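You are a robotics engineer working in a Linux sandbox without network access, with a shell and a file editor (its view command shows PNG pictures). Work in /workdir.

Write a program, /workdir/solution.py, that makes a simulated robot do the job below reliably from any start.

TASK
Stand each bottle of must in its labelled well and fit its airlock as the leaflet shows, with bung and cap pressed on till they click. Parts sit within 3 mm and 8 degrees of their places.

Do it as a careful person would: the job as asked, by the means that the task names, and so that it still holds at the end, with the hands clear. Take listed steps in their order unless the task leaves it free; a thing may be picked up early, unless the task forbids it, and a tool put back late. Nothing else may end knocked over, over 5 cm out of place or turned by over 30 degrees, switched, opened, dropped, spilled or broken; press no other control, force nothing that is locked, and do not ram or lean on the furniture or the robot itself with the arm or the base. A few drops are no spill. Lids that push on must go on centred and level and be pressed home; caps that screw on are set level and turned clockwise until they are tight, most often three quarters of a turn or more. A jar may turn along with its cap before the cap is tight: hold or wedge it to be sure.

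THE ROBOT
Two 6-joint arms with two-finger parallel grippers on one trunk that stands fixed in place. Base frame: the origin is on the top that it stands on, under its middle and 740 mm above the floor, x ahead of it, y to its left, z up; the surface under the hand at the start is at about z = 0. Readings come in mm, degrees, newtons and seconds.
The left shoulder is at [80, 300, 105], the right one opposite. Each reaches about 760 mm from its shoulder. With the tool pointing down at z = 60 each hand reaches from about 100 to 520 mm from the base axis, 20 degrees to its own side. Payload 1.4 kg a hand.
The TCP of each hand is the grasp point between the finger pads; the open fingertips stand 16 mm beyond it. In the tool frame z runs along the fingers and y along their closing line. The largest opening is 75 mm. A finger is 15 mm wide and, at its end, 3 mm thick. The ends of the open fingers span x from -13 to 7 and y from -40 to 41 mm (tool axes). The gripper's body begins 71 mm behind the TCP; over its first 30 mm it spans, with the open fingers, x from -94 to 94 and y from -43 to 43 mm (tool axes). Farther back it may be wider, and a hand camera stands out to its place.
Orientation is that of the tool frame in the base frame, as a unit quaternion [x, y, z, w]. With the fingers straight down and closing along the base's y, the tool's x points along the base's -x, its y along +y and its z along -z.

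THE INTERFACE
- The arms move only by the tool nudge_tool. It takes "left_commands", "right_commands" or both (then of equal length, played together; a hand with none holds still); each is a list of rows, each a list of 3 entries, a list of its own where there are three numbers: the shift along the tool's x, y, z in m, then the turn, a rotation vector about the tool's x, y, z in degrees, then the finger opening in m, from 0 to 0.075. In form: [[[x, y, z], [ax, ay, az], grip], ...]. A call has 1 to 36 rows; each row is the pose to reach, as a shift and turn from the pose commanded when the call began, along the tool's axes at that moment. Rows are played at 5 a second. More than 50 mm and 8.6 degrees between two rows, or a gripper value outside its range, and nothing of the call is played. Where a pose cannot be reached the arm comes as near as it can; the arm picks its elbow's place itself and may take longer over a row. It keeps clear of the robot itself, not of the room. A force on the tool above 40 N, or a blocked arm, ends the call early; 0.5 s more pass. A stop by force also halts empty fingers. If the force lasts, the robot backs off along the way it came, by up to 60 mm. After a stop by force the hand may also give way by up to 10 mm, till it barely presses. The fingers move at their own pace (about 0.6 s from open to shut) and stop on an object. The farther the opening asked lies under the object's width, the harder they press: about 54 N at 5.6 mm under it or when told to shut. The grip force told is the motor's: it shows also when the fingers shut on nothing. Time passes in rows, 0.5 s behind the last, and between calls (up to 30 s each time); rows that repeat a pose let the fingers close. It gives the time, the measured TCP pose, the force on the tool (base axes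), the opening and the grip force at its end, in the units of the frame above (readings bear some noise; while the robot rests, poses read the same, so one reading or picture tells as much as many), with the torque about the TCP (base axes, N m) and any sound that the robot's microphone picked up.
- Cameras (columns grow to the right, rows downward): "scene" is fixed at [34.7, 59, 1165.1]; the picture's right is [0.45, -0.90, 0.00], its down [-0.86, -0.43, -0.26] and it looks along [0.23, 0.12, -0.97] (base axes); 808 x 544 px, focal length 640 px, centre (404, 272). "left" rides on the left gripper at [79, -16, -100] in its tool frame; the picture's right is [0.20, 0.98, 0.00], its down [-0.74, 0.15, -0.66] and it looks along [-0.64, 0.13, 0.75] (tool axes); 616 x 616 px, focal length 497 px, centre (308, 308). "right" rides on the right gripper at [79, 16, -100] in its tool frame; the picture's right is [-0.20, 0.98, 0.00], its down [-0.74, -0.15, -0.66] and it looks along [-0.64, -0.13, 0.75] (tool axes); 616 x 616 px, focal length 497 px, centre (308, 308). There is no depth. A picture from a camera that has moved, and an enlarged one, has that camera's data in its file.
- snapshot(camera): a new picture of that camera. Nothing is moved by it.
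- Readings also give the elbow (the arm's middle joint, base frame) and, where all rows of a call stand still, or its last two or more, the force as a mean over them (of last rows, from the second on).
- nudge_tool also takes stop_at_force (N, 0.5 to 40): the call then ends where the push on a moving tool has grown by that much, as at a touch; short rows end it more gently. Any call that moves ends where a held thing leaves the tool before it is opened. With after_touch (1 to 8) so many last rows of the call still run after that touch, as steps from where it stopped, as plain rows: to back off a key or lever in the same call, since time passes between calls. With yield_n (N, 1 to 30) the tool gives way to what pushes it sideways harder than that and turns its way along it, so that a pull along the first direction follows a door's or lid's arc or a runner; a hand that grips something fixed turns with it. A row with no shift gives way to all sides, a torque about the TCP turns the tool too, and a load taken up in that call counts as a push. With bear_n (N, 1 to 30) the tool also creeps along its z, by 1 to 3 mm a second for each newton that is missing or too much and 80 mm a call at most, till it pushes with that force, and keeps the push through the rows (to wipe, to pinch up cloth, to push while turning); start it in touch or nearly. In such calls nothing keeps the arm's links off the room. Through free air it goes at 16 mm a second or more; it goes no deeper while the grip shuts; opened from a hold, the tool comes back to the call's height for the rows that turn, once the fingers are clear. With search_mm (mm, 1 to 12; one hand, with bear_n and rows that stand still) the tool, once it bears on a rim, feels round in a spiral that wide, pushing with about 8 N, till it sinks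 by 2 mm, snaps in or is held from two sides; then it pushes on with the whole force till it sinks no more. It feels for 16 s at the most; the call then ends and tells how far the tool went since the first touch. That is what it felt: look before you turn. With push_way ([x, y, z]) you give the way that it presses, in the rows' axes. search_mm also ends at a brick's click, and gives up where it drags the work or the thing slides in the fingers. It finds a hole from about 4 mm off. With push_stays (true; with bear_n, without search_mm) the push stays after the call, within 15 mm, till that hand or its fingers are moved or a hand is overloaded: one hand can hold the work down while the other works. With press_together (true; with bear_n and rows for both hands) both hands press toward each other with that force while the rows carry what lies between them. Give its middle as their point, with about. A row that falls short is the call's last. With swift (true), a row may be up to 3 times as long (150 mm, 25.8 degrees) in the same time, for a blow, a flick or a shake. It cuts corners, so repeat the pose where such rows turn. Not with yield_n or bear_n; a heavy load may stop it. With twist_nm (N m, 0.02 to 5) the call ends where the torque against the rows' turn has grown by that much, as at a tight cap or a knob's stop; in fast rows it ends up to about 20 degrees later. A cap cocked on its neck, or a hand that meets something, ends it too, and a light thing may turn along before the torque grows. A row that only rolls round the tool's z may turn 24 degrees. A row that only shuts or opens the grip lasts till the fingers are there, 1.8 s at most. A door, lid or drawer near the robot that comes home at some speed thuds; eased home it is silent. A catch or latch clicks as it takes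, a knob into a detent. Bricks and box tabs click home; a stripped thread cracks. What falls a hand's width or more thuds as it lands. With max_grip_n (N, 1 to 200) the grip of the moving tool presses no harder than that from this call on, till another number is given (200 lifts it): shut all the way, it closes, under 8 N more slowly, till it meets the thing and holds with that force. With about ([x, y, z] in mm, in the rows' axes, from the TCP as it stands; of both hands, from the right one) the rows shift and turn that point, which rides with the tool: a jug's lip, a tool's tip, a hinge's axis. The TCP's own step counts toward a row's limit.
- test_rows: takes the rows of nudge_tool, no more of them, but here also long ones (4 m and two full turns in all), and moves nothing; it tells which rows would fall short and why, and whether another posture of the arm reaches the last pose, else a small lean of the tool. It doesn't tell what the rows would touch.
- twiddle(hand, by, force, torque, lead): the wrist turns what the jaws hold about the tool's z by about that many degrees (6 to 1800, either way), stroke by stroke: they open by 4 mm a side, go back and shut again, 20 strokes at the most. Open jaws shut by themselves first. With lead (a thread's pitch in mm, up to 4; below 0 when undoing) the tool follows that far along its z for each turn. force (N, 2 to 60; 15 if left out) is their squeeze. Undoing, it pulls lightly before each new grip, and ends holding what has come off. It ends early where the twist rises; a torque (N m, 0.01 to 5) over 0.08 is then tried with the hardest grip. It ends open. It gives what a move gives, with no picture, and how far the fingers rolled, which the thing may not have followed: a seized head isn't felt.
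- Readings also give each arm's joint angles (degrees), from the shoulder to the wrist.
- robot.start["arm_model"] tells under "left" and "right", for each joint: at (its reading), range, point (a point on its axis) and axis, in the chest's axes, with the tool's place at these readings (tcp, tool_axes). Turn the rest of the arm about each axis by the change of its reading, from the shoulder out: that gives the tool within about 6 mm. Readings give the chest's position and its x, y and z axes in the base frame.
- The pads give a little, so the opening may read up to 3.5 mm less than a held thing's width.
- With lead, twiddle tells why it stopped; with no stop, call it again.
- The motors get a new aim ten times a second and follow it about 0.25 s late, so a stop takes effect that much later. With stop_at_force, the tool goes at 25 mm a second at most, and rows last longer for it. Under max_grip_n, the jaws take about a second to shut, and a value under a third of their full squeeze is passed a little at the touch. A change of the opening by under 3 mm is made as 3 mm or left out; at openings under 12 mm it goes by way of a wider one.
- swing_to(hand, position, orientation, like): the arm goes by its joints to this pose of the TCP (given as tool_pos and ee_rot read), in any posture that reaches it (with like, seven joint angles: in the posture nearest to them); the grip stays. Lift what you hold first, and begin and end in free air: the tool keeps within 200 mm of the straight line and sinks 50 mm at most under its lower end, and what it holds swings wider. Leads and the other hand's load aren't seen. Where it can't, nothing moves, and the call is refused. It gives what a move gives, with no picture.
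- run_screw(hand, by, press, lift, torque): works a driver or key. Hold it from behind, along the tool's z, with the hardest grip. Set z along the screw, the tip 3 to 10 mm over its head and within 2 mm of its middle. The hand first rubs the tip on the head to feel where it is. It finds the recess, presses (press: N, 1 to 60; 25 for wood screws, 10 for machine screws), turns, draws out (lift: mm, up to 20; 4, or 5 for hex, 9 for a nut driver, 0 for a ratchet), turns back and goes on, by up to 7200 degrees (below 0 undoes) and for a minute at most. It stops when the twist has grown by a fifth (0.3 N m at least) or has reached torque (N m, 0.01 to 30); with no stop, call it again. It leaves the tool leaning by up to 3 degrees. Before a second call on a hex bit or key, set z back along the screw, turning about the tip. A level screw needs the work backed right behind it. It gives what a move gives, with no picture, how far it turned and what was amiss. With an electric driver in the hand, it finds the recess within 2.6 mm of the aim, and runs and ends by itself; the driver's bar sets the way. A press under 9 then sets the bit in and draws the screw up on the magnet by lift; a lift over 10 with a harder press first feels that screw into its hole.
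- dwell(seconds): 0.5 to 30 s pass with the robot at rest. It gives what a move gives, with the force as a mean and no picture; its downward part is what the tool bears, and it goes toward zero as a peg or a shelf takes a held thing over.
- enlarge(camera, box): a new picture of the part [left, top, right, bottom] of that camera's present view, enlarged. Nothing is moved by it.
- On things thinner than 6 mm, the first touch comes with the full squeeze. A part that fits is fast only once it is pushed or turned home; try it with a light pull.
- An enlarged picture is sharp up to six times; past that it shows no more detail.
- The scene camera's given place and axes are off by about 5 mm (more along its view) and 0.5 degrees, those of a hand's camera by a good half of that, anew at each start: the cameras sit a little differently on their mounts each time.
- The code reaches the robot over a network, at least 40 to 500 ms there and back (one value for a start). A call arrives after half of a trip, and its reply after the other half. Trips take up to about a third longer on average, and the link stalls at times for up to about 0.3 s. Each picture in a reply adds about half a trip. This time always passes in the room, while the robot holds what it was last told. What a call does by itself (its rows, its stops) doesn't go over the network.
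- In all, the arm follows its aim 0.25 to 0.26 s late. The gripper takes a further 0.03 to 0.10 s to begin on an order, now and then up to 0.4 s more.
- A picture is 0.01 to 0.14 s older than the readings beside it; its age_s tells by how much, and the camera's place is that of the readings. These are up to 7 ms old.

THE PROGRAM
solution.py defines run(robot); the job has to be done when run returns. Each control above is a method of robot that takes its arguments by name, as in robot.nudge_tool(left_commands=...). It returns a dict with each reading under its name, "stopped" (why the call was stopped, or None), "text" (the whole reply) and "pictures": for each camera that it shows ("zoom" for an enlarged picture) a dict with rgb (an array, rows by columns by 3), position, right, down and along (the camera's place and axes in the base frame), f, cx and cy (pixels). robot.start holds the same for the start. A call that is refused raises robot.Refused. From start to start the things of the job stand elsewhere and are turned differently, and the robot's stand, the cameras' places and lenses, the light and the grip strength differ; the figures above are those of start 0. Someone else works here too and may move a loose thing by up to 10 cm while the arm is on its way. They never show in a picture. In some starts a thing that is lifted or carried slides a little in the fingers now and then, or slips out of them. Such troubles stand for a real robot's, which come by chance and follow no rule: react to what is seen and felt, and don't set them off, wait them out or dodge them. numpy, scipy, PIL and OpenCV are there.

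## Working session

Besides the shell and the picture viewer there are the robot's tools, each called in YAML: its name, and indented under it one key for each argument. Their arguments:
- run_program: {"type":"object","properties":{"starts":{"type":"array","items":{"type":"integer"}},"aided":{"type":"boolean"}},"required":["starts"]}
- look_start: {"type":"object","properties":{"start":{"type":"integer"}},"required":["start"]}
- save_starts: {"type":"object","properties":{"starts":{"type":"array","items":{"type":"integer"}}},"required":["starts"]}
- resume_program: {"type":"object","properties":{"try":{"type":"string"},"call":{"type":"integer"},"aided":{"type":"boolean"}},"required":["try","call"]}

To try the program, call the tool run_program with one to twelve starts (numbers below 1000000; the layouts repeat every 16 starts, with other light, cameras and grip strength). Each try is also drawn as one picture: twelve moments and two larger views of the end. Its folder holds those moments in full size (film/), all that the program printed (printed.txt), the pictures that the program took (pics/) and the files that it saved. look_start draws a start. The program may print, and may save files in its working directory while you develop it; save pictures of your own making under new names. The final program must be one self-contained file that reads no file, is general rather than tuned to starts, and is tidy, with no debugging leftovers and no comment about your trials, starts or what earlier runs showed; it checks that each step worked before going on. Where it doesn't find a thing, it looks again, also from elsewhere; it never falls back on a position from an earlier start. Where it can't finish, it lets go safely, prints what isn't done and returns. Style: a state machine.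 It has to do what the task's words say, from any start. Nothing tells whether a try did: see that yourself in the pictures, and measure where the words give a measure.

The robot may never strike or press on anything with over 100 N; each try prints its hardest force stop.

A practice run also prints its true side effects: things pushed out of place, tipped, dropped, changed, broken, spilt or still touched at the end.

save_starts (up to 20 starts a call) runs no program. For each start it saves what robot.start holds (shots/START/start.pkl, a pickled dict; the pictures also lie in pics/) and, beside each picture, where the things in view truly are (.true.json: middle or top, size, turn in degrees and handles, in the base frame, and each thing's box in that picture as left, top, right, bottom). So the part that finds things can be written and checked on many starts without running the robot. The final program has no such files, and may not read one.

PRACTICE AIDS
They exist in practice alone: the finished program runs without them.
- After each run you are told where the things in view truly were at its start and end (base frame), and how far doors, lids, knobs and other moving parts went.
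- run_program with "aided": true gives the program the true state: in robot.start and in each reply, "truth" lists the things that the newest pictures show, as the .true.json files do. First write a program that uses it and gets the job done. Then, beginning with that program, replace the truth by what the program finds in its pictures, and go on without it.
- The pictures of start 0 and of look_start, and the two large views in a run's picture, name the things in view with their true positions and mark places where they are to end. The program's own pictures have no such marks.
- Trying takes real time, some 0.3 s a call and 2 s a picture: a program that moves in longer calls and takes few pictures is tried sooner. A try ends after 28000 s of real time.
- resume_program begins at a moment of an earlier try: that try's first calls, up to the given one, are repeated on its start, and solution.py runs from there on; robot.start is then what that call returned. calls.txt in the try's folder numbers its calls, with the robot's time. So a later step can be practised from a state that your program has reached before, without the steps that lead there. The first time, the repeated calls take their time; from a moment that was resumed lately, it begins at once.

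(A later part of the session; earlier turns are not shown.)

run_program:
  starts: [192,193,194,195,196,197,198,199]

```text
start 192: the program ran to its end; ended at 1942 s after 971 calls; force stops 0; side effects: none; picture: runs/053_start192/film.png
truly, at the start (base frame, mm): bottle holder middle [294.0, 241.0, 19.0], turned 76.0 degrees; plum must bottle middle [368.0, -8.0, 71.0], turned -62.0 degrees; airlock cup middle [169.0, -84.0, 32.0], turned 111.0 degrees; airlock bell middle [215.0, 55.0, 17.0], turned 24.0 degrees; grape must bottle middle [486.0, 436.0, 71.0], turned 124.0 degrees; airlock cup middle [323.0, -251.0, 32.0], turned 118.0 degrees; airlock bell middle [392.0, -212.0, 17.0], turned 153.0 degrees; quince must bottle middle [308.0, 494.0, 71.0], turned -150.0 degrees; airlock cup middle [540.0, -229.0, 17.0], turned -141.0 degrees; airlock bell middle [524.0, -177.0, 17.0], turned 77.0 degrees; rubber bung middle [470.0, 218.0, 14.0], turned 75.0 degrees; airlock cap middle [261.0, -76.0, 12.0], turned -95.0 degrees; rubber bung middle [155.0, 445.0, 14.0], turned 136.0 degrees; airlock cap middle [599.0, -41.0, 12.0], turned -127.0 degrees; rubber bung middle [408.0, 464.0, 14.0], turned -148.0 degrees; airlock cap middle [263.0, -421.0, 12.0], turned 29.0 degrees
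truly, at the end (base frame, mm): bottle holder middle [294.0, 241.0, 19.0], turned 76.0 degrees; plum must bottle middle [272.0, 147.0, 81.0], turned -56.0 degrees; airlock cup middle [318.0, 333.0, 176.0], turned -167.0 degrees; grape must bottle middle [294.0, 241.0, 81.0], turned 90.0 degrees; airlock cup middle [294.0, 241.0, 176.0], turned 171.0 degrees; quince must bottle middle [317.0, 334.0, 81.0], turned 178.0 degrees; airlock cup middle [272.0, 148.0, 176.0], turned -98.0 degrees; rubber bung middle [294.0, 241.0, 150.0], turned 29.0 degrees; airlock cap middle [318.0, 333.0, 204.0], turned -23.0 degrees; rubber bung middle [272.0, 147.0, 150.0], turned 7.0 degrees; airlock cap middle [294.0, 241.0, 204.0], turned -119.0 degrees; rubber bung middle [317.0, 334.0, 150.0], turned -158.0 degrees; airlock cap middle [272.0, 148.0, 204.0], turned 152.0 degrees
All three airlocks are fitted.

start 193: the program ran to its end; ended at 1786 s after 905 calls; force stops 0; side effects: none; picture: runs/053_start193/film.png
truly, at the start (base frame, mm): bottle holder middle [299.0, 87.0, 19.0], turned -93.0 degrees; plum must bottle middle [413.0, 305.0, 71.0], turned 145.0 degrees; airlock cup middle [505.0, -76.0, 32.0], turned -90.0 degrees; airlock bell middle [419.0, 96.0, 17.0], turned -128.0 degrees; grape must bottle middle [282.0, 395.0, 71.0], turned 95.0 degrees; airlock cup middle [115.0, -55.0, 32.0], turned -158.0 degrees; airlock bell middle [192.0, -140.0, 17.0], turned 176.0 degrees; quince must bottle middle [496.0, -1.0, 71.0], turned -112.0 degrees; airlock cup middle [344.0, -215.0, 32.0], turned -52.0 degrees; airlock bell middle [535.0, -265.0, 17.0], turned 41.0 degrees; rubber bung middle [619.0, 239.0, 14.0], turned 113.0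 degrees; rubber bung middle [187.0, 185.0, 14.0], turned -158.0 degrees; airlock cap middle [406.0, -106.0, 12.0], turned 30.0 degrees; rubber bung middle [216.0, 269.0, 14.0], turned 71.0 degrees; airlock cap middle [290.0, -308.0, 12.0], turned -162.0 degrees; airlock holder middle [440.0, -270.0, 15.0], turned -90.0 degrees
truly, at the end (base frame, mm): bottle holder middle [299.0, 87.0, 19.0], turned -93.0 degrees; plum must bottle middle [303.0, 183.0, 81.0], turned 119.0 degrees; airlock cup middle [298.0, 86.0, 176.0], turned -58.0 degrees; grape must bottle middle [298.0, 87.0, 81.0], turned 27.0 degrees; airlock cup middle [295.0, -7.0, 176.0], turned -99.0 degrees; quince must bottle middle [295.0, -8.0, 81.0], turned -129.0 degrees; airlock cap middle [298.0, 86.0, 204.0], turned 117.0 degrees; rubber bung middle [298.0, 87.0, 150.0], turned -176.0 degrees; airlock cap middle [303.0, 183.0, 204.0], turned 104.0 degrees; rubber bung middle [295.0, -8.0, 150.0], turned 50.0 degrees; airlock cap middle [295.0, -7.0, 204.0], turned -85.0 degrees
Setback in fetch: the bell is not to be seen where it should be
All three airlocks are fitted.

start 194: the program ran to its end; ended at 1877 s after 874 calls; force stops 0; side effects: none; picture: runs/053_start194/film.png
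truly, at the start (base frame, mm): bottle holder middle [282.0, 137.0, 19.0], turned -85.0 degrees; plum must bottle middle [409.0, 84.0, 71.0], turned -105.0 degrees; airlock cup middle [501.0, -98.0, 40.0], turned -100.0 degrees; airlock bell middle [388.0, 196.0, 17.0], turned -169.0 degrees; grape must bottle middle [505.0, 281.0, 71.0], turned 120.0 degrees; airlock cup middle [425.0, -279.0, 32.0], turned -21.0 degrees; airlock bell middle [199.0, -212.0, 17.0], turned -9.0 degrees; quince must bottle middle [280.0, 513.0, 71.0], turned -130.0 degrees; airlock cup middle [128.0, -182.0, 32.0], turned -85.0 degrees; airlock bell middle [370.0, -92.0, 17.0], turned 77.0 degrees; rubber bung middle [110.0, 136.0, 14.0], turned 142.0 degrees; airlock cap middle [226.0, -56.0, 12.0], turned -53.0 degrees; airlock cap middle [394.0, -383.0, 12.0], turned 117.0 degrees; rubber bung middle [408.0, 284.0, 14.0], turned -107.0 degrees; airlock cap middle [216.0, -345.0, 12.0], turned -65.0 degrees; airlock holder middle [510.0, -128.0, 15.0], turned -79.0 degrees
truly, at the end (base frame, mm): bottle holder middle [283.0, 137.0, 19.0], turned -85.0 degrees; plum must bottle middle [274.0, 232.0, 81.0], turned -90.0 degrees; airlock cup middle [281.0, 137.0, 176.0], turned -116.0 degrees; grape must bottle middle [281.0, 137.0, 81.0], turned 86.0 degrees; airlock cup middle [292.0, 42.0, 176.0], turned 26.0 degrees; quince must bottle middle [291.0, 42.0, 81.0], turned 139.0 degrees; airlock cup middle [274.0, 231.0, 176.0], turned 37.0 degrees; rubber bung middle [291.0, 42.0, 150.0], turned 102.0 degrees; airlock cap middle [274.0, 231.0, 204.0], turned -79.0 degrees; rubber bung middle [281.0, 137.0, 150.0], turned 64.0 degrees; airlock cap middle [292.0, 42.0, 204.0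], turned -171.0 degrees; airlock cap middle [281.0, 137.0, 204.0], turned 98.0 degrees
All three airlocks are fitted.

start 195: the program ran to its end; ended at 1700 s after 827 calls; force stops 0; side effects: none; picture: runs/053_start195/film.png
truly, at the start (base frame, mm): bottle holder middle [210.0, -116.0, 19.0], turned -176.0 degrees; plum must bottle middle [419.0, 28.0, 71.0], turned 172.0 degrees; airlock cup middle [307.0, -572.0, 32.0], turned -57.0 degrees; airlock bell middle [294.0, -285.0, 17.0], turned -17.0 degrees; grape must bottle middle [108.0, 68.0, 71.0], turned -48.0 degrees; airlock cup middle [397.0, -226.0, 32.0], turned 5.0 degrees; airlock bell middle [489.0, -302.0, 17.0], turned 69.0 degrees; quince must bottle middle [439.0, -107.0, 71.0], turned 8.0 degrees; airlock cup middle [135.0, -582.0, 32.0], turned 118.0 degrees; rubber bung middle [163.0, -264.0, 14.0], turned -72.0 degrees; airlock cap middle [336.0, -225.0, 12.0], turned -70.0 degrees; rubber bung middle [518.0, 245.0, 14.0], turned -54.0 degrees; airlock cap middle [323.0, -714.0, 12.0], turned 101.0 degrees; rubber bung middle [445.0, 163.0, 14.0], turned 65.0 degrees; airlock cap middle [311.0, -352.0, 12.0], turned 93.0 degrees; airlock holder middle [440.0, -520.0, 15.0], turned -90.0 degrees
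truly, at the end (base frame, mm): bottle holder middle [211.0, -116.0, 19.0], turned -176.0 degrees; plum must bottle middle [306.0, -109.0, 81.0], turned 146.0 degrees; grape must bottle middle [212.0, -116.0, 81.0], turned -100.0 degrees; airlock cup middle [212.0, -116.0, 176.0], turned 49.0 degrees; quince must bottle middle [115.0, -124.0, 81.0], turned 51.0 degrees; airlock cup middle [306.0, -110.0, 176.0], turned -127.0 degrees; rubber bung middle [306.0, -109.0, 150.0], turned 108.0 degrees; airlock cap middle [115.0, -123.0, 204.0], turned -58.0 degrees; airlock cap middle [212.0, -116.0, 204.0], turned -146.0 degrees; rubber bung middle [212.0, -116.0, 150.0], turned 14.0 degrees; airlock cap middle [306.0, -110.0, 204.0], turned 161.0 degrees
All three airlocks are fitted.

start 196: the program ran to its end; ended at 1594 s after 823 calls; force stops 0; side effects: none; picture: runs/053_start196/film.png
truly, at the start (base frame, mm): bottle holder middle [297.0, -27.0, 19.0], turned -107.0 degrees; plum must bottle middle [232.0, 211.0, 71.0], turned 97.0 degrees; airlock bell middle [152.0, -125.0, 17.0], turned -94.0 degrees; grape must bottle middle [323.0, 241.0, 71.0], turned 79.0 degrees; airlock cup middle [466.0, -218.0, 32.0], turned 42.0 degrees; airlock bell middle [358.0, -307.0, 17.0], turned 6.0 degrees; quince must bottle middle [438.0, 397.0, 71.0], turned 154.0 degrees; airlock cup middle [173.0, -527.0, 32.0], turned 143.0 degrees; airlock bell middle [193.0, -404.0, 17.0], turned 116.0 degrees; rubber bung middle [474.0, 60.0, 14.0], turned -102.0 degrees; airlock cap middle [330.0, -514.0, 12.0], turned -140.0 degrees; rubber bung middle [286.0, 425.0, 14.0], turned 39.0 degrees; airlock cap middle [271.0, -375.0, 12.0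], turned 176.0 degrees; rubber bung middle [528.0, 205.0, 14.0], turned -176.0 degrees; airlock cap middle [407.0, -527.0, 12.0], turned 30.0 degrees; airlock holder middle [440.0, -370.0, 15.0], turned -90.0 degrees
truly, at the end (base frame, mm): bottle holder middle [297.0, -27.0, 19.0], turned -107.0 degrees; plum must bottle middle [325.0, 66.0, 81.0], turned 79.0 degrees; airlock cup middle [269.0, -119.0, 176.0], turned 70.0 degrees; airlock bell middle [325.0, 64.0, 195.0], turned -62.0 degrees; grape must bottle middle [298.0, -27.0, 81.0], turned 41.0 degrees; airlock cup middle [325.0, 66.0, 176.0], turned 79.0 degrees; quince must bottle middle [269.0, -119.0, 81.0], turned 29.0 degrees; airlock cup middle [297.0, -26.0, 176.0], turned -95.0 degrees; airlock bell middle [298.0, -27.0, 195.0], turned 139.0 degrees; rubber bung middle [298.0, -27.0, 150.0], turned -114.0 degrees; airlock cap middle [269.0, -119.0, 204.0], turned -65.0 degrees; rubber bung middle [325.0, 66.0, 150.0], turned -49.0 degrees; airlock cap middle [297.0, -26.0, 204.0], turned -85.0 degrees; rubber bung middle [269.0, -119.0, 150.0], turned 134.0 degrees; airlock cap middle [325.0, 66.0, 204.0], turned 116.0 degrees
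All three airlocks are fitted.

start 197: the program ran to its end; ended at 2076 s after 1199 calls; force stops 0; side effects: none; picture: runs/053_start197/film.png
truly, at the start (base frame, mm): bottle holder middle [256.0, -52.0, 19.0], turned -20.0 degrees; plum must bottle middle [207.0, 289.0, 71.0], turned 127.0 degrees; airlock cup middle [236.0, -277.0, 32.0], turned 98.0 degrees; airlock bell middle [276.0, -183.0, 17.0], turned -92.0 degrees; grape must bottle middle [443.0, 400.0, 71.0], turned -159.0 degrees; airlock cup middle [208.0, -399.0, 32.0], turned -6.0 degrees; airlock bell middle [544.0, -444.0, 17.0], turned -109.0 degrees; quince must bottle middle [197.0, 110.0, 71.0], turned 112.0 degrees; airlock cup middle [150.0, -275.0, 32.0], turned 118.0 degrees; airlock bell middle [318.0, -234.0, 17.0], turned -7.0 degrees; rubber bung middle [403.0, 198.0, 14.0], turned 34.0 degrees; airlock cap middle [286.0, -535.0, 12.0], turned -93.0 degrees; rubber bung middle [317.0, 132.0, 14.0], turned -2.0 degrees; airlock cap middle [305.0, -453.0, 12.0], turned 156.0 degrees; rubber bung middle [400.0, 125.0, 14.0], turned -81.0 degrees; airlock cap middle [351.0, -357.0, 12.0], turned 36.0 degrees
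truly, at the end (base frame, mm): bottle holder middle [256.0, -52.0, 19.0], turned -20.0 degrees; plum must bottle middle [166.0, -18.0, 81.0], turned 85.0 degrees; airlock cup middle [346.0, -85.0, 176.0], turned 160.0 degrees; airlock bell middle [165.0, -20.0, 195.0], turned -136.0 degrees; grape must bottle middle [255.0, -53.0, 81.0], turned 129.0 degrees; airlock cup middle [166.0, -19.0, 176.0], turned 127.0 degrees; quince must bottle middle [346.0, -85.0, 81.0], turned -123.0 degrees; airlock cup middle [255.0, -53.0, 176.0], turned 162.0 degrees; rubber bung middle [346.0, -85.0, 150.0], turned -3.0 degrees; airlock cap middle [346.0, -85.0, 204.0], turned -8.0 degrees; rubber bung middle [166.0, -18.0, 150.0], turned -61.0 degrees; airlock cap middle [255.0, -53.0, 204.0], turned -110.0 degrees; rubber bung middle [255.0, -53.0, 150.0], turned 105.0 degrees; airlock cap middle [166.0, -19.0, 204.0], turned 122.0 degrees
Setback in carry: the left arm was stopped: stopped in row 16 (left hand): the held thing left the tool; the commanded pose is now the measured one
Setback in fetch: the bung is not to be seen where it should be
Setback in fetch: the bung is not to be seen where it should be
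Setback in fetch: the bung is not to be seen where it should be
Setback in fetch: the bung is not to be seen where it should be
All three airlocks are fitted.

start 198: the program ran to its end; ended at 1500 s after 828 calls; force stops 0; side effects: none; picture: runs/053_start198/film.png
truly, at the start (base frame, mm): bottle holder middle [349.0, 186.0, 19.0], turned -87.0 degrees; plum must bottle middle [232.0, 389.0, 71.0], turned 149.0 degrees; airlock cup middle [217.0, 171.0, 32.0], turned -61.0 degrees; airlock bell middle [451.0, -2.0, 17.0], turned 128.0 degrees; grape must bottle middle [316.0, 641.0, 71.0], turned -174.0 degrees; airlock cup middle [604.0, 7.0, 32.0], turned 151.0 degrees; airlock bell middle [191.0, -50.0, 17.0], turned -1.0 degrees; quince must bottle middle [200.0, 290.0, 71.0], turned -89.0 degrees; airlock cup middle [355.0, -125.0, 40.0], turned 46.0 degrees; airlock bell middle [495.0, -268.0, 17.0], turned 98.0 degrees; rubber bung middle [507.0, 647.0, 14.0], turned 67.0 degrees; airlock cap middle [173.0, -281.0, 12.0], turned 92.0 degrees; rubber bung middle [469.0, 254.0, 14.0], turned 136.0 degrees; airlock cap middle [454.0, -169.0, 12.0], turned -105.0 degrees; rubber bung middle [92.0, 563.0, 14.0], turned -135.0 degrees; airlock cap middle [118.0, 5.0, 12.0], turned -103.0 degrees
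truly, at the end (base frame, mm): bottle holder middle [349.0, 186.0, 19.0], turned -87.0 degrees; plum must bottle middle [344.0, 281.0, 81.0], turned 114.0 degrees; airlock cup middle [354.0, 93.0, 176.0], turned -90.0 degrees; grape must bottle middle [350.0, 185.0, 81.0], turned 112.0 degrees; airlock cup middle [349.0, 185.0, 176.0], turned 173.0 degrees; quince must bottle middle [354.0, 93.0, 81.0], turned -112.0 degrees; airlock cup middle [344.0, 281.0, 176.0], turned 104.0 degrees; rubber bung middle [344.0, 281.0, 150.0], turned 25.0 degrees; airlock cap middle [349.0, 185.0, 204.0], turned -126.0 degrees; rubber bung middle [350.0, 185.0, 150.0], turned -177.0 degrees; airlock cap middle [354.0, 93.0, 204.0], turned -73.0 degrees; rubber bung middle [354.0, 93.0, 150.0], turned 98.0 degrees; airlock cap middle [344.0, 281.0, 204.0], turned 52.0 degrees
All three airlocks are fitted.

start 199: the program ran to its end; ended at 1524 s after 953 calls; force stops 0; side effects: none; picture: runs/053_start199/film.png
truly, at the start (base frame, mm): bottle holder middle [374.0, 202.0, 19.0], turned -8.0 degrees; plum must bottle middle [230.0, 425.0, 71.0], turned 131.0 degrees; airlock cup middle [582.0, -117.0, 32.0], turned 20.0 degrees; airlock bell middle [571.0, 197.0, 17.0], turned 90.0 degrees; grape must bottle middle [137.0, 636.0, 71.0], turned 23.0 degrees; airlock cup middle [354.0, -31.0, 17.0], turned 80.0 degrees; airlock bell middle [265.0, -29.0, 17.0], turned 154.0 degrees; quince must bottle middle [510.0, 339.0, 71.0], turned -100.0 degrees; airlock cup middle [222.0, 54.0, 32.0], turned -100.0 degrees; airlock bell middle [509.0, -122.0, 17.0], turned 50.0 degrees; rubber bung middle [388.0, 313.0, 14.0], turned 131.0 degrees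; airlock cap middle [525.0, 23.0, 12.0], turned -98.0 degrees; rubber bung middle [217.0, 342.0, 14.0], turned -95.0 degrees; airlock cap middle [111.0, -123.0, 12.0], turned -124.0 degrees; rubber bung middle [202.0, 544.0, 14.0], turned 96.0 degrees; airlock cap middle [249.0, -204.0, 12.0], turned -85.0 degrees
truly, at the end (base frame, mm): bottle holder middle [374.0, 202.0, 19.0], turned -8.0 degrees; plum must bottle middle [279.0, 215.0, 81.0], turned 65.0 degrees; grape must bottle middle [375.0, 202.0, 81.0], turned -66.0 degrees; quince must bottle middle [469.0, 189.0, 81.0], turned -122.0 degrees; airlock cup middle [469.0, 188.0, 176.0], turned -56.0 degrees; airlock cap middle [279.0, 214.0, 204.0], turned -89.0 degrees; rubber bung middle [469.0, 189.0, 150.0], turned -155.0 degrees; airlock cap middle [469.0, 188.0, 204.0], turned -31.0 degrees; airlock cap middle [376.0, 202.0, 204.0], turned -28.0 degrees
All three airlocks are fitted.
```

```bash
cd /workdir && ls && ls src && wc -l src/*.py && cp -r src src_bak_053 && ls runs | tail -12
```

```text
dev
pics
runs
shots
solution.py
src
src_bak_034
src_bak_038
src_bak_042
src_bak_048
src_bak_050
start0
v
10_base.py
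20_kin.py
30_arm.py
40_shapes.py
50_vision.py
60_cameras.py
70_plan.py
75_grasp.py
77_world.py
78_choose.py
80_hand.py
90_job.py
   120 src/10_base.py
   128 src/20_kin.py
   232 src/30_arm.py
   267 src/40_shapes.py
   487 src/50_vision.py
   205 src/60_cameras.py
   200 src/70_plan.py
   116 src/75_grasp.py
   266 src/77_world.py
   179 src/78_choose.py
   359 src/80_hand.py
   421 src/90_job.py
  2980 total
052_start101
052_start105
052_start96
052_start99
053_start192
053_start193
053_start194
053_start195
053_start196
053_start197
053_start198
053_start199
```

```bash
cd /workdir && grep -E "PRINT|STATE" runs/053_start197/dev.txt | cut -c1-200 | head -120
```

```text
[2] STATE prepare t=0
[11] STATE survey t=22
[33] STATE explore t=36
[80] STATE calibrate t=133
[82] STATE choose t=174
[92] STATE search t=174
[99] STATE choose t=201
[109] STATE read_wells t=201
[121] STATE choose t=245
[131] STATE fetch t=245
[148] STATE carry t=292
[152] STATE insert t=312
[164] STATE centre t=330
[176] STATE release t=349
[179] STATE verify t=353
[181] STATE choose t=362
[191] STATE fetch t=362
[205] STATE carry t=401
[207] PRINT Setback in carry: the left arm was stopped: stopped in row 16 (left hand): the held thing left the tool; the commanded pose is now the measured one
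[207] STATE back_off t=407
[210] STATE choose t=416
[220] STATE search t=416
[225] STATE choose t=441
[235] STATE fetch t=441
[251] STATE lay_down t=485
[262] STATE choose t=513
[272] STATE fetch t=513
[289] STATE carry t=551
[293] STATE insert t=569
[313] STATE centre t=598
[324] STATE release t=615
[327] STATE verify t=620
[330] STATE choose t=629
[340] STATE fetch t=629
[357] STATE carry t=665
[360] STATE insert t=682
[378] STATE centre t=708
[388] STATE release t=723
[391] STATE verify t=727
[393] STATE choose t=735
[403] STATE fetch t=735
[417] STATE carry t=766
[419] STATE insert t=772
[433] STATE press t=795
[439] STATE release t=814
[442] STATE verify t=819
[443] STATE choose t=819
[453] STATE fetch t=819
[458] PRINT Setback in fetch: the bung is not to be seen where it should be
[458] STATE back_off t=831
[461] STATE choose t=842
[471] STATE fetch t=842
[476] PRINT Setback in fetch: the bung is not to be seen where it should be
[476] STATE back_off t=855
[479] STATE choose t=866
[489] STATE fetch t=866
[494] PRINT Setback in fetch: the bung is not to be seen where it should be
[494] STATE back_off t=878
[497] STATE choose t=888
[507] STATE search t=888
[517] STATE choose t=925
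[527] STATE fetch t=925
[532] PRINT Setback in fetch: the bung is not to be seen where it should be
[532] STATE back_off t=938
[535] STATE choose t=949
[545] STATE search t=949
[608] STATE choose t=1091
[618] STATE fetch t=1091
[634] STATE carry t=1141
[636] STATE insert t=1148
[653] STATE press t=1175
[657] STATE release t=1186
[660] STATE verify t=1191
[661] STATE choose t=1191
[671] STATE fetch t=1191
[686] STATE lay_down t=1235
[698] STATE choose t=1261
[708] STATE fetch t=1261
[720] STATE carry t=1292
[722] STATE insert t=1298
[736] STATE press t=1319
[741] STATE release t=1333
[744] STATE verify t=1338
[745] STATE choose t=1338
[755] STATE fetch t=1338
[767] STATE carry t=1374
[769] STATE insert t=1380
[780] STATE release t=1396
[784] STATE verify t=1403
[785] STATE choose t=1403
[795] STATE fetch t=1403
[809] STATE carry t=1436
[812] STATE insert t=1447
[824] STATE release t=1464
[828] STATE verify t=1472
[829] STATE choose t=1472
[839] STATE fetch t=1472
[865] STATE lay_down t=1538
[879] STATE choose t=1574
[889] STATE fetch t=1574
[903] STATE carry t=1607
[905] STATE insert t=1614
[916] STATE release t=1630
[920] STATE verify t=1637
[921] STATE choose t=1637
[931] STATE fetch t=1637
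[942] STATE carry t=1668
[944] STATE insert t=1675
[952] STATE centre t=1686
[954] STATE release t=1689
[957] STATE verify t=1695
[958] STATE choose t=1695
[968] STATE fetch t=1695
[983] STATE carry t=1725
[985] STATE insert t=1731
[1003] STATE centre t=1759
[1006] STATE release t=1763
[1009] STATE verify t=1769
[1010] STATE choose t=1769
[1020] STATE fetch t=1769
```

```bash
cd /workdir && cat src/90_job.py
```

```text
# ---------------------------------------------------------------------------------------------
# The job, as a state machine: each state does one step, checks it and returns the next state
# ---------------------------------------------------------------------------------------------

class Job:
    PATIENCE = 10

    def __init__(self, robot):
        self.link = Link(robot)
        self.hands = {side: Hand(self.link, side) for side in SIDE}
        self.scene = SceneCamera(self.link)
        self.planner = Planner(World(), self.hands)
        self.overhead = camera_pose(robot.start["pictures"]["scene"]).pos
        self.hand = self.hands["left"]
        self.move = self.site = None
        self.views, self.flaws = [], []
        self.setbacks = self.searches = self.attempts = self.clicks = 0

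    def run(self):
        state = self.prepare
        while state is not None:
            try:
                state = state()
            except (Setback, ValueError) as setback:
                print(f"Setback in {state.__name__}: {setback}")
                self.setbacks += 1
                state = self.remedy(state)

    def remedy(self, state):
        """The state that follows a setback in a state."""
        if state in (self.finish, self.give_up):
            return self.report
        if self.setbacks > 2 * self.PATIENCE:
            return self.give_up
        if state == self.press:
            return self.release
        if state == self.release:
            return self.release if self.hand.load else self.verify
        if state == self.verify and self.hand.load is None:
            return self.look_again
        return self.lift_clear if self.hand.holds() and self.move.thing not in self.world.others else self.back_off

    @property
    def world(self):
        return self.planner.world

    @property
    def step(self):
        return min(self.world.built.values())

    @property
    def wary(self):
        return not self.world.wells

    @property
    def clicked(self):
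        """Whether the piece that is being moved has clicked home."""
        return PIECES[self.move.thing.name].clicks and self.link.clicks > self.clicks

    def travel(self, hand, joints, wary=False):
        hand.travel(self.planner.room(hand.side, wary=wary), joints)

    def park(self, hand):
        self.travel(hand, hand.parking, self.wary)

    def use(self, side):
        """Makes way for a hand."""
        self.park(self.hands[OTHER[side]])
        self.hand = self.hands[side]

    def open_parking(self, side, aside=180.0, above=430.0):
        """The parking place that leaves most of what is of interest in the scene camera's sight."""
        joints, hidden = parking_places(self.hands[side].arm, self.overhead, aside, above)
        return joints[(hidden @ self.world.interest + 0.002 * abs(joints - REST).sum(1)).argmin()]

    def look(self, camera):
        """A camera's whole view, with the robot masked."""
        view = camera.survey()
        view.hide_balls(MAST[:2], 10)
        for side, hand in self.hands.items():
            view.hide_balls(np.vstack([base_balls(side)] + [hand.body(1)] * (camera is not hand.camera)), 12)
        return view

    def look_down(self):
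        """The scene camera's view, with the arms moved aside."""
        for side in (self.hand.side, OTHER[self.hand.side]):
            self.travel(self.hands[side], self.open_parking(side, 90.0, 290.0), self.wary)
        return self.look(self.scene)

    def look_from(self, sides, points, rises, rank=0, wary=True, **aim):
        """A view of points by one of these hands, the best or one further down the ranks; None if there is none."""
        options = [(rating, side, q) for side in sides for rating, q in
                   viewpoints(self.planner.free_room(side, wary=wary), self.hands[side].camera, points, rises, **aim)[:12]]
        options = sorted((option for option in options if option[0] > 0.0), key=lambda option: -option[0])
        for _, side, q in options[3 * rank:][:3]:
            self.use(side)
            self.hand.arm.grip = WIDE_OPEN
            try:
                self.travel(self.hand, q, wary)
            except NoWay:
                continue
            return self.look(self.hand.camera)
        return None

    def look_over(self, sides, weights):
        """A hand's view of as much of the table as it can take in, going by the weights of its cells."""
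        wanted = weights > 0.02 * weights.max()
        return self.look_from(sides, CELLS[wanted], (42, 90), weights=weights[wanted])

    # -- Getting to know the table

    def prepare(self):
        """Raises the hands off the table and checks their cameras."""
        for side, hand in self.hands.items():
            start, pitch = hand.arm.pose, links(side, hand.arm.joints)[2][1][:, 1]
            raised = start.turned(turn(-45 * pitch), start.pos).shifted(170 * UP)
            hand.arm.play([start.shifted(20 * UP)] + [raised] * 4)
            hand.arm.rest()
            hand.camera.calibrate()
            hand.parking = self.open_parking(side)
            self.park(hand)
            if hand.camera.support < 0.9:
                hand.camera.calibrate()
        return self.survey

    def survey(self):
        """Maps the table roughly from above, with the arms moved aside in turn."""
        for _ in range(2):
            self.views.append(self.look_down())
            self.world.leaflet = find_leaflet(self.views)
            self.world.review(self.views[-1])
            if not self.world.missing():
                break
        return self.explore

    def explore(self):
        """Has each hand look over its part of the table until it has seen enough things to be calibrated by."""
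        for side in SIDE:
            weights = within_reach(side) * (0.3 + self.world.interest + near([thing.middle for thing in self.world.things()], 50))
            found = 0
            for count in range(9):
                view = self.look_over([side], weights)
                if view is None:
                    break
                self.world.spot(view)
                self.views.append(view)
                weights[cells_shown(view)] *= 0.2
                found += sum(thing.quality > 0.4 for thing in view.found)
                if count >= 4 and found >= 12:
                    break
        return self.calibrate

    def calibrate(self):
        """Finds the errors of the arms' readings and of the scene camera, then draws the map anew."""
        cameras = [self.scene] + [hand.camera for hand in self.hands.values()]
        adjust(cameras, self.views)
        self.planner.world = World(find_leaflet(self.views))
        for view in self.views:
            self.world.spot(view)
        adjust(cameras, self.views)
        for view in self.views:
            self.world.merge(view)
        for view in self.views[::-1]:
            if self.world.holder is not None and not self.world.wells:
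                self.world.read_wells(view)
        self.views.clear()
        for side, hand in self.hands.items():
            hand.parking = self.open_parking(side)
        self.park(self.hand)
        return self.choose

    def search(self):
        """Looks for what is missing, by the hands and from above, first where it is likeliest to be."""
        world, checked = self.world, []
        world.interest **= 0.4
        for count in range(14):
            for thing in world.doubtful():
                if all(norm(thing.middle - place) > 40 for place in checked):
                    checked.append(thing.middle)
                    world.interest[near(thing.middle, thing.shape.radius + 35)] += 10.0
            view = self.look_down() if count % 5 == 2 else self.look_over(SIDE, world.interest)
            if view is not None:
                world.review(view)
            if not self.lacking():
                break
            if count == 6:
                world.fallen.update(self.needed() & set(world.missing()))
        self.park(self.hand)
        return self.choose

    def read_wells(self):
        """Reads the holder's labels, which are on one of its long sides."""
        nearer = np.sign(self.world.holder.pose.local(np.zeros(3))[1])
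        for rank, side in itertools.product(range(4), (nearer, -nearer)):
            holder = self.world.holder.pose
            dots = holder.apply(np.vstack([label(well, side)[0][::4] for well in WELLS]))
            facing = side * holder.rot[:, 1]
            view = self.look_from(SIDE, dots + 12 * facing, (28, 72), rank, wary=rank < 1, facing=facing)
            if view is not None:
                self.world.review(view)
                self.world.read_wells(view)
            if self.world.wells:
                self.park(self.hand)
                return self.choose
        raise Setback("the labels cannot be read")

    def needed(self):
        return {self.world.name(flavour, self.step) for flavour in FLAVOURS}

    def lacking(self):
        """Whether the holder or a piece that this step needs is not on the map."""
        return any(name in {"holder", *self.needed()} for name in self.world.missing())

    def choose(self):
        if self.step == len(STEPS) or self.setbacks > self.PATIENCE:
            return self.finish
        self.world.review(self.look(self.scene))
        if self.lacking() and self.searches < 2:
            self.searches += 1
            return self.search
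        if self.world.holder is not None and not self.world.wells:
            return self.read_wells
        waiting = [flavour for flavour in FLAVOURS if self.world.built[flavour] == self.step]
        self.move = self.planner.choose(waiting, self.step) if self.world.wells else None
        if self.move is None:
            self.world.interest[near([thing.middle for thing in self.world.loose(*self.needed())], 130)] += 3.0
            self.setbacks += 3
            return self.search
        self.attempts = 0
        return self.fetch

    # -- Moving one piece

    def fetch(self):
        """Takes the chosen thing and lifts it."""
        thing, stance = self.move.thing, self.move.pick
        self.use(stance.hand)
        hand, self.site = self.hand, None
        self.planner.tried.append(stance)
        hand.piece = piece_of(thing)
        hand.arm.grip = hand.piece.opening
        tool = backed(stance.tool, stance.behind)
        self.travel(hand, hand.arm.solve(hand.reachable(tool, tool.pos)))
        try:
            pose = hand.find(thing)
        except Setback:
            self.world.lose(thing)
            self.world.review(self.look(hand.camera))
            raise
        if angle_between(pose.axis, thing.pose.axis) > (25 if thing.stray else 90):
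            thing.pose = resting(thing.shape, pose.axis).shifted(pose.along(thing.shape.top / 2) * [1, 1, 0])
            thing.blur = 2.0
            self.planner.tried.pop()
            raise Setback(f"the {thing.name} lies otherwise than it seemed")
        hand.shut(thing.name, hand.straddle(thing.name, thing.shape, pose, stance.grip))
        self.world.take(thing)
        hand.lift(stance.above)
        self.planner.tried.pop()
        self.clicks = self.link.clicks
        return self.carry if self.move.flavour else self.lay_down

    def carry(self):
        """Carries the load to just above its seat and finds what it is to sit on."""
        hand, flavour, step = self.hand, self.move.flavour, self.step
        seat, below = self.world.seat(flavour, step), self.world.support(flavour, step)
        stance = self.planner.seatings(flavour, step).get((hand.side, self.move.put.tilt), self.move.put)
        above = seat.shifted((hand.piece.clear + LEEWAY) * UP)
        self.use(hand.side)
        self.travel(hand, hand.arm.solve(hand.reachable(carried_to(stance.tool, hand.load.pose, above), above.pos)))
        standing = self.world.standing_on(flavour, step)
        if below is self.world.holder and self.post_watcher(self.planner.lookouts(stance, flavour)):
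            self.site = WatchedSite(hand, below, seat, standing, self.hands[OTHER[hand.side]])
        else:
            self.site = Site(hand, below, seat, standing, self.world.stacks(flavour) if step else [])
        hand.measure(self.site, 22.0)
        return self.insert

    def post_watcher(self, lookouts):
        """Sends the other hand to one of these lookouts, a different one at each attempt; tells whether it got there."""
        for _, joints in lookouts[3 * self.attempts % max(len(lookouts), 1):][:12:2]:
            try:
                self.travel(self.hands[OTHER[self.hand.side]], joints)
                return True
            except NoWay:
                continue
        return False

    def insert(self):
        self.hand.insert(self.site)
        return self.seating(self.hand.piece)

    def seating(self, piece):
        return self.press if piece.clicks else self.centre if piece.play else self.release

    def centre(self):
        self.hand.centre(self.site)
        return self.release

    def press(self):
        self.hand.press(self.site, self.clicks)
        return self.release

    def release(self):
        if not self.hand.piece.play and not self.hand.piece.clicks:
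            self.hand.push(self.site, 1.0)
        self.hand.let_go()
        self.hand.withdraw(RETREAT)
        return self.verify

    def verify(self):
        """Checks that the piece sits well and has clicked if it should; if not, takes hold of it again."""
        hand, name, flavour = self.hand, self.move.thing.name, self.move.flavour
        piece = PIECES[name]
        self.attempts += 1
        pose, well_seated = hand.inspect(name, self.site)
        if self.clicked if piece.clicks else well_seated:
            return self.note
        if self.attempts >= 4:
            self.flaws.append(f"the {STEPS[self.step]} of the {flavour} must is not quite home")
            return self.note
        hand.shut(name, hand.straddle(name, piece.shown, pose, self.move.put.grip))
        hand.arm.carry(piece.weight)
        if hand.measure(self.site, inserted=True)[2] > 5:
            return self.lift_clear
        hand.aim_at_seat(self.site)
        return self.seating(piece) if piece.clicks or piece.play else self.insert

    def look_again(self):
        """Checks from farther back a piece that went into its seat but could not be made out there."""
        if self.attempts < 3 and not self.clicked:
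            self.hand.withdraw(20.0)
            return self.verify
        if not self.clicked:
            self.flaws.append(f"the {STEPS[self.step]} of the {self.move.flavour} must could not be checked")
        return self.note

    def note(self):
        """Enters the piece as fitted."""
        self.world.built[self.move.flavour] += 1
        self.setbacks = self.searches = 0
        self.use(self.hand.side)
        return self.choose

    def lay_down(self):
        """Puts the load on a free spot of the table, from where it can be taken in a better way."""
        hand, goal = self.hand, self.move.goal
        name = hand.load.name
        tool = carried_to(self.move.put.tool, hand.load.pose, goal.shifted(45 * UP))
        self.travel(hand, hand.arm.solve(hand.reachable(tool, tool.pos)))
        pose = hand.set_down(goal)
        hand.let_go()
        middle = pose.along(KINDS[name].shape.top / 2)
        laid = Thing(name, resting(KINDS[name].shape, goal.axis).shifted(middle * [1, 1, 0]), 1.0, 2.0)
        self.world.others.append(replace(laid, stray=laid.lying and name not in LYING))
        hand.withdraw(STAND_OFF)
        self.setbacks += 1
        return self.choose

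    # -- Setbacks and the end

    def lift_clear(self):
        """Raises the load off its seat, unless it turns out to be fast there; then tries again or lays it down."""
        hand, site = self.hand, self.site
        hand.bear(hand.piece.weight)
        if site is not None and hand.depth(site) > 5:
            hand.rise(8 * UP * (not self.clicked), free=False)
            if self.clicked or (hand.rise(hand.depth(site) * UP, free=False) > 14 and not hand.piece.play):
                hand.aim_at_seat(site)
                return self.seating(hand.piece)
        elif site is None and hand.arm.pose.pos[2] < 200:
            with suppress(Setback):
                hand.rise(30 * UP)
        self.site = None
        self.use(hand.side)
        self.world.review(self.look(self.scene))
        self.attempts += 1
        if self.move.flavour and self.attempts < 4 and self.setbacks <= self.PATIENCE:
            return self.carry
        self.planner.tried.append(self.move.put)
        self.move = self.planner.laying(self.move.thing, {(hand.side, self.move.pick.tilt): self.move.pick}) or self.move
        return self.carry if self.move.flavour else self.lay_down

    def back_off(self):
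        """Frees the hand and takes it out of the way."""
        hand = self.hand
        if hand.load is not None:
            self.world.fallen.add(hand.load.name)
            self.world.interest[near(hand.arm.pose.pos, 220)] = 3.0
        hand.let_go()
        if self.planner.room(hand.side).gap(hand.arm.joints, hand.balls()) < 10:
            hand.withdraw(RETREAT)
        try:
            self.park(hand)
        except NoWay:
            hand.withdraw(RETREAT)
            raise
        return self.choose

    def give_up(self):
        """Lowers what is still in the hand until something bears it, and lets go."""
        hand = self.hand
        while hand.holds() and hand.rise(-12 * UP, free=False) < 7:
            continue
        hand.bear(0.0)
        hand.let_go()
        hand.withdraw(RETREAT)
        return self.finish

    def finish(self):
        for hand in (self.hand, self.hands[OTHER[self.hand.side]]):
            self.park(hand)
        return self.report

    def report(self):
        undone = [f"the {flavour} must lacks: {', '.join(('place in its well',) + STEPS[1:] if not built else STEPS[built:])}"
                  for flavour, built in self.world.built.items() if built < len(STEPS)]
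        print("Not done: " + "; ".join(undone + self.flaws) if undone or self.flaws else "All three airlocks are fitted.")


def run(robot):
    Job(robot).run()
```

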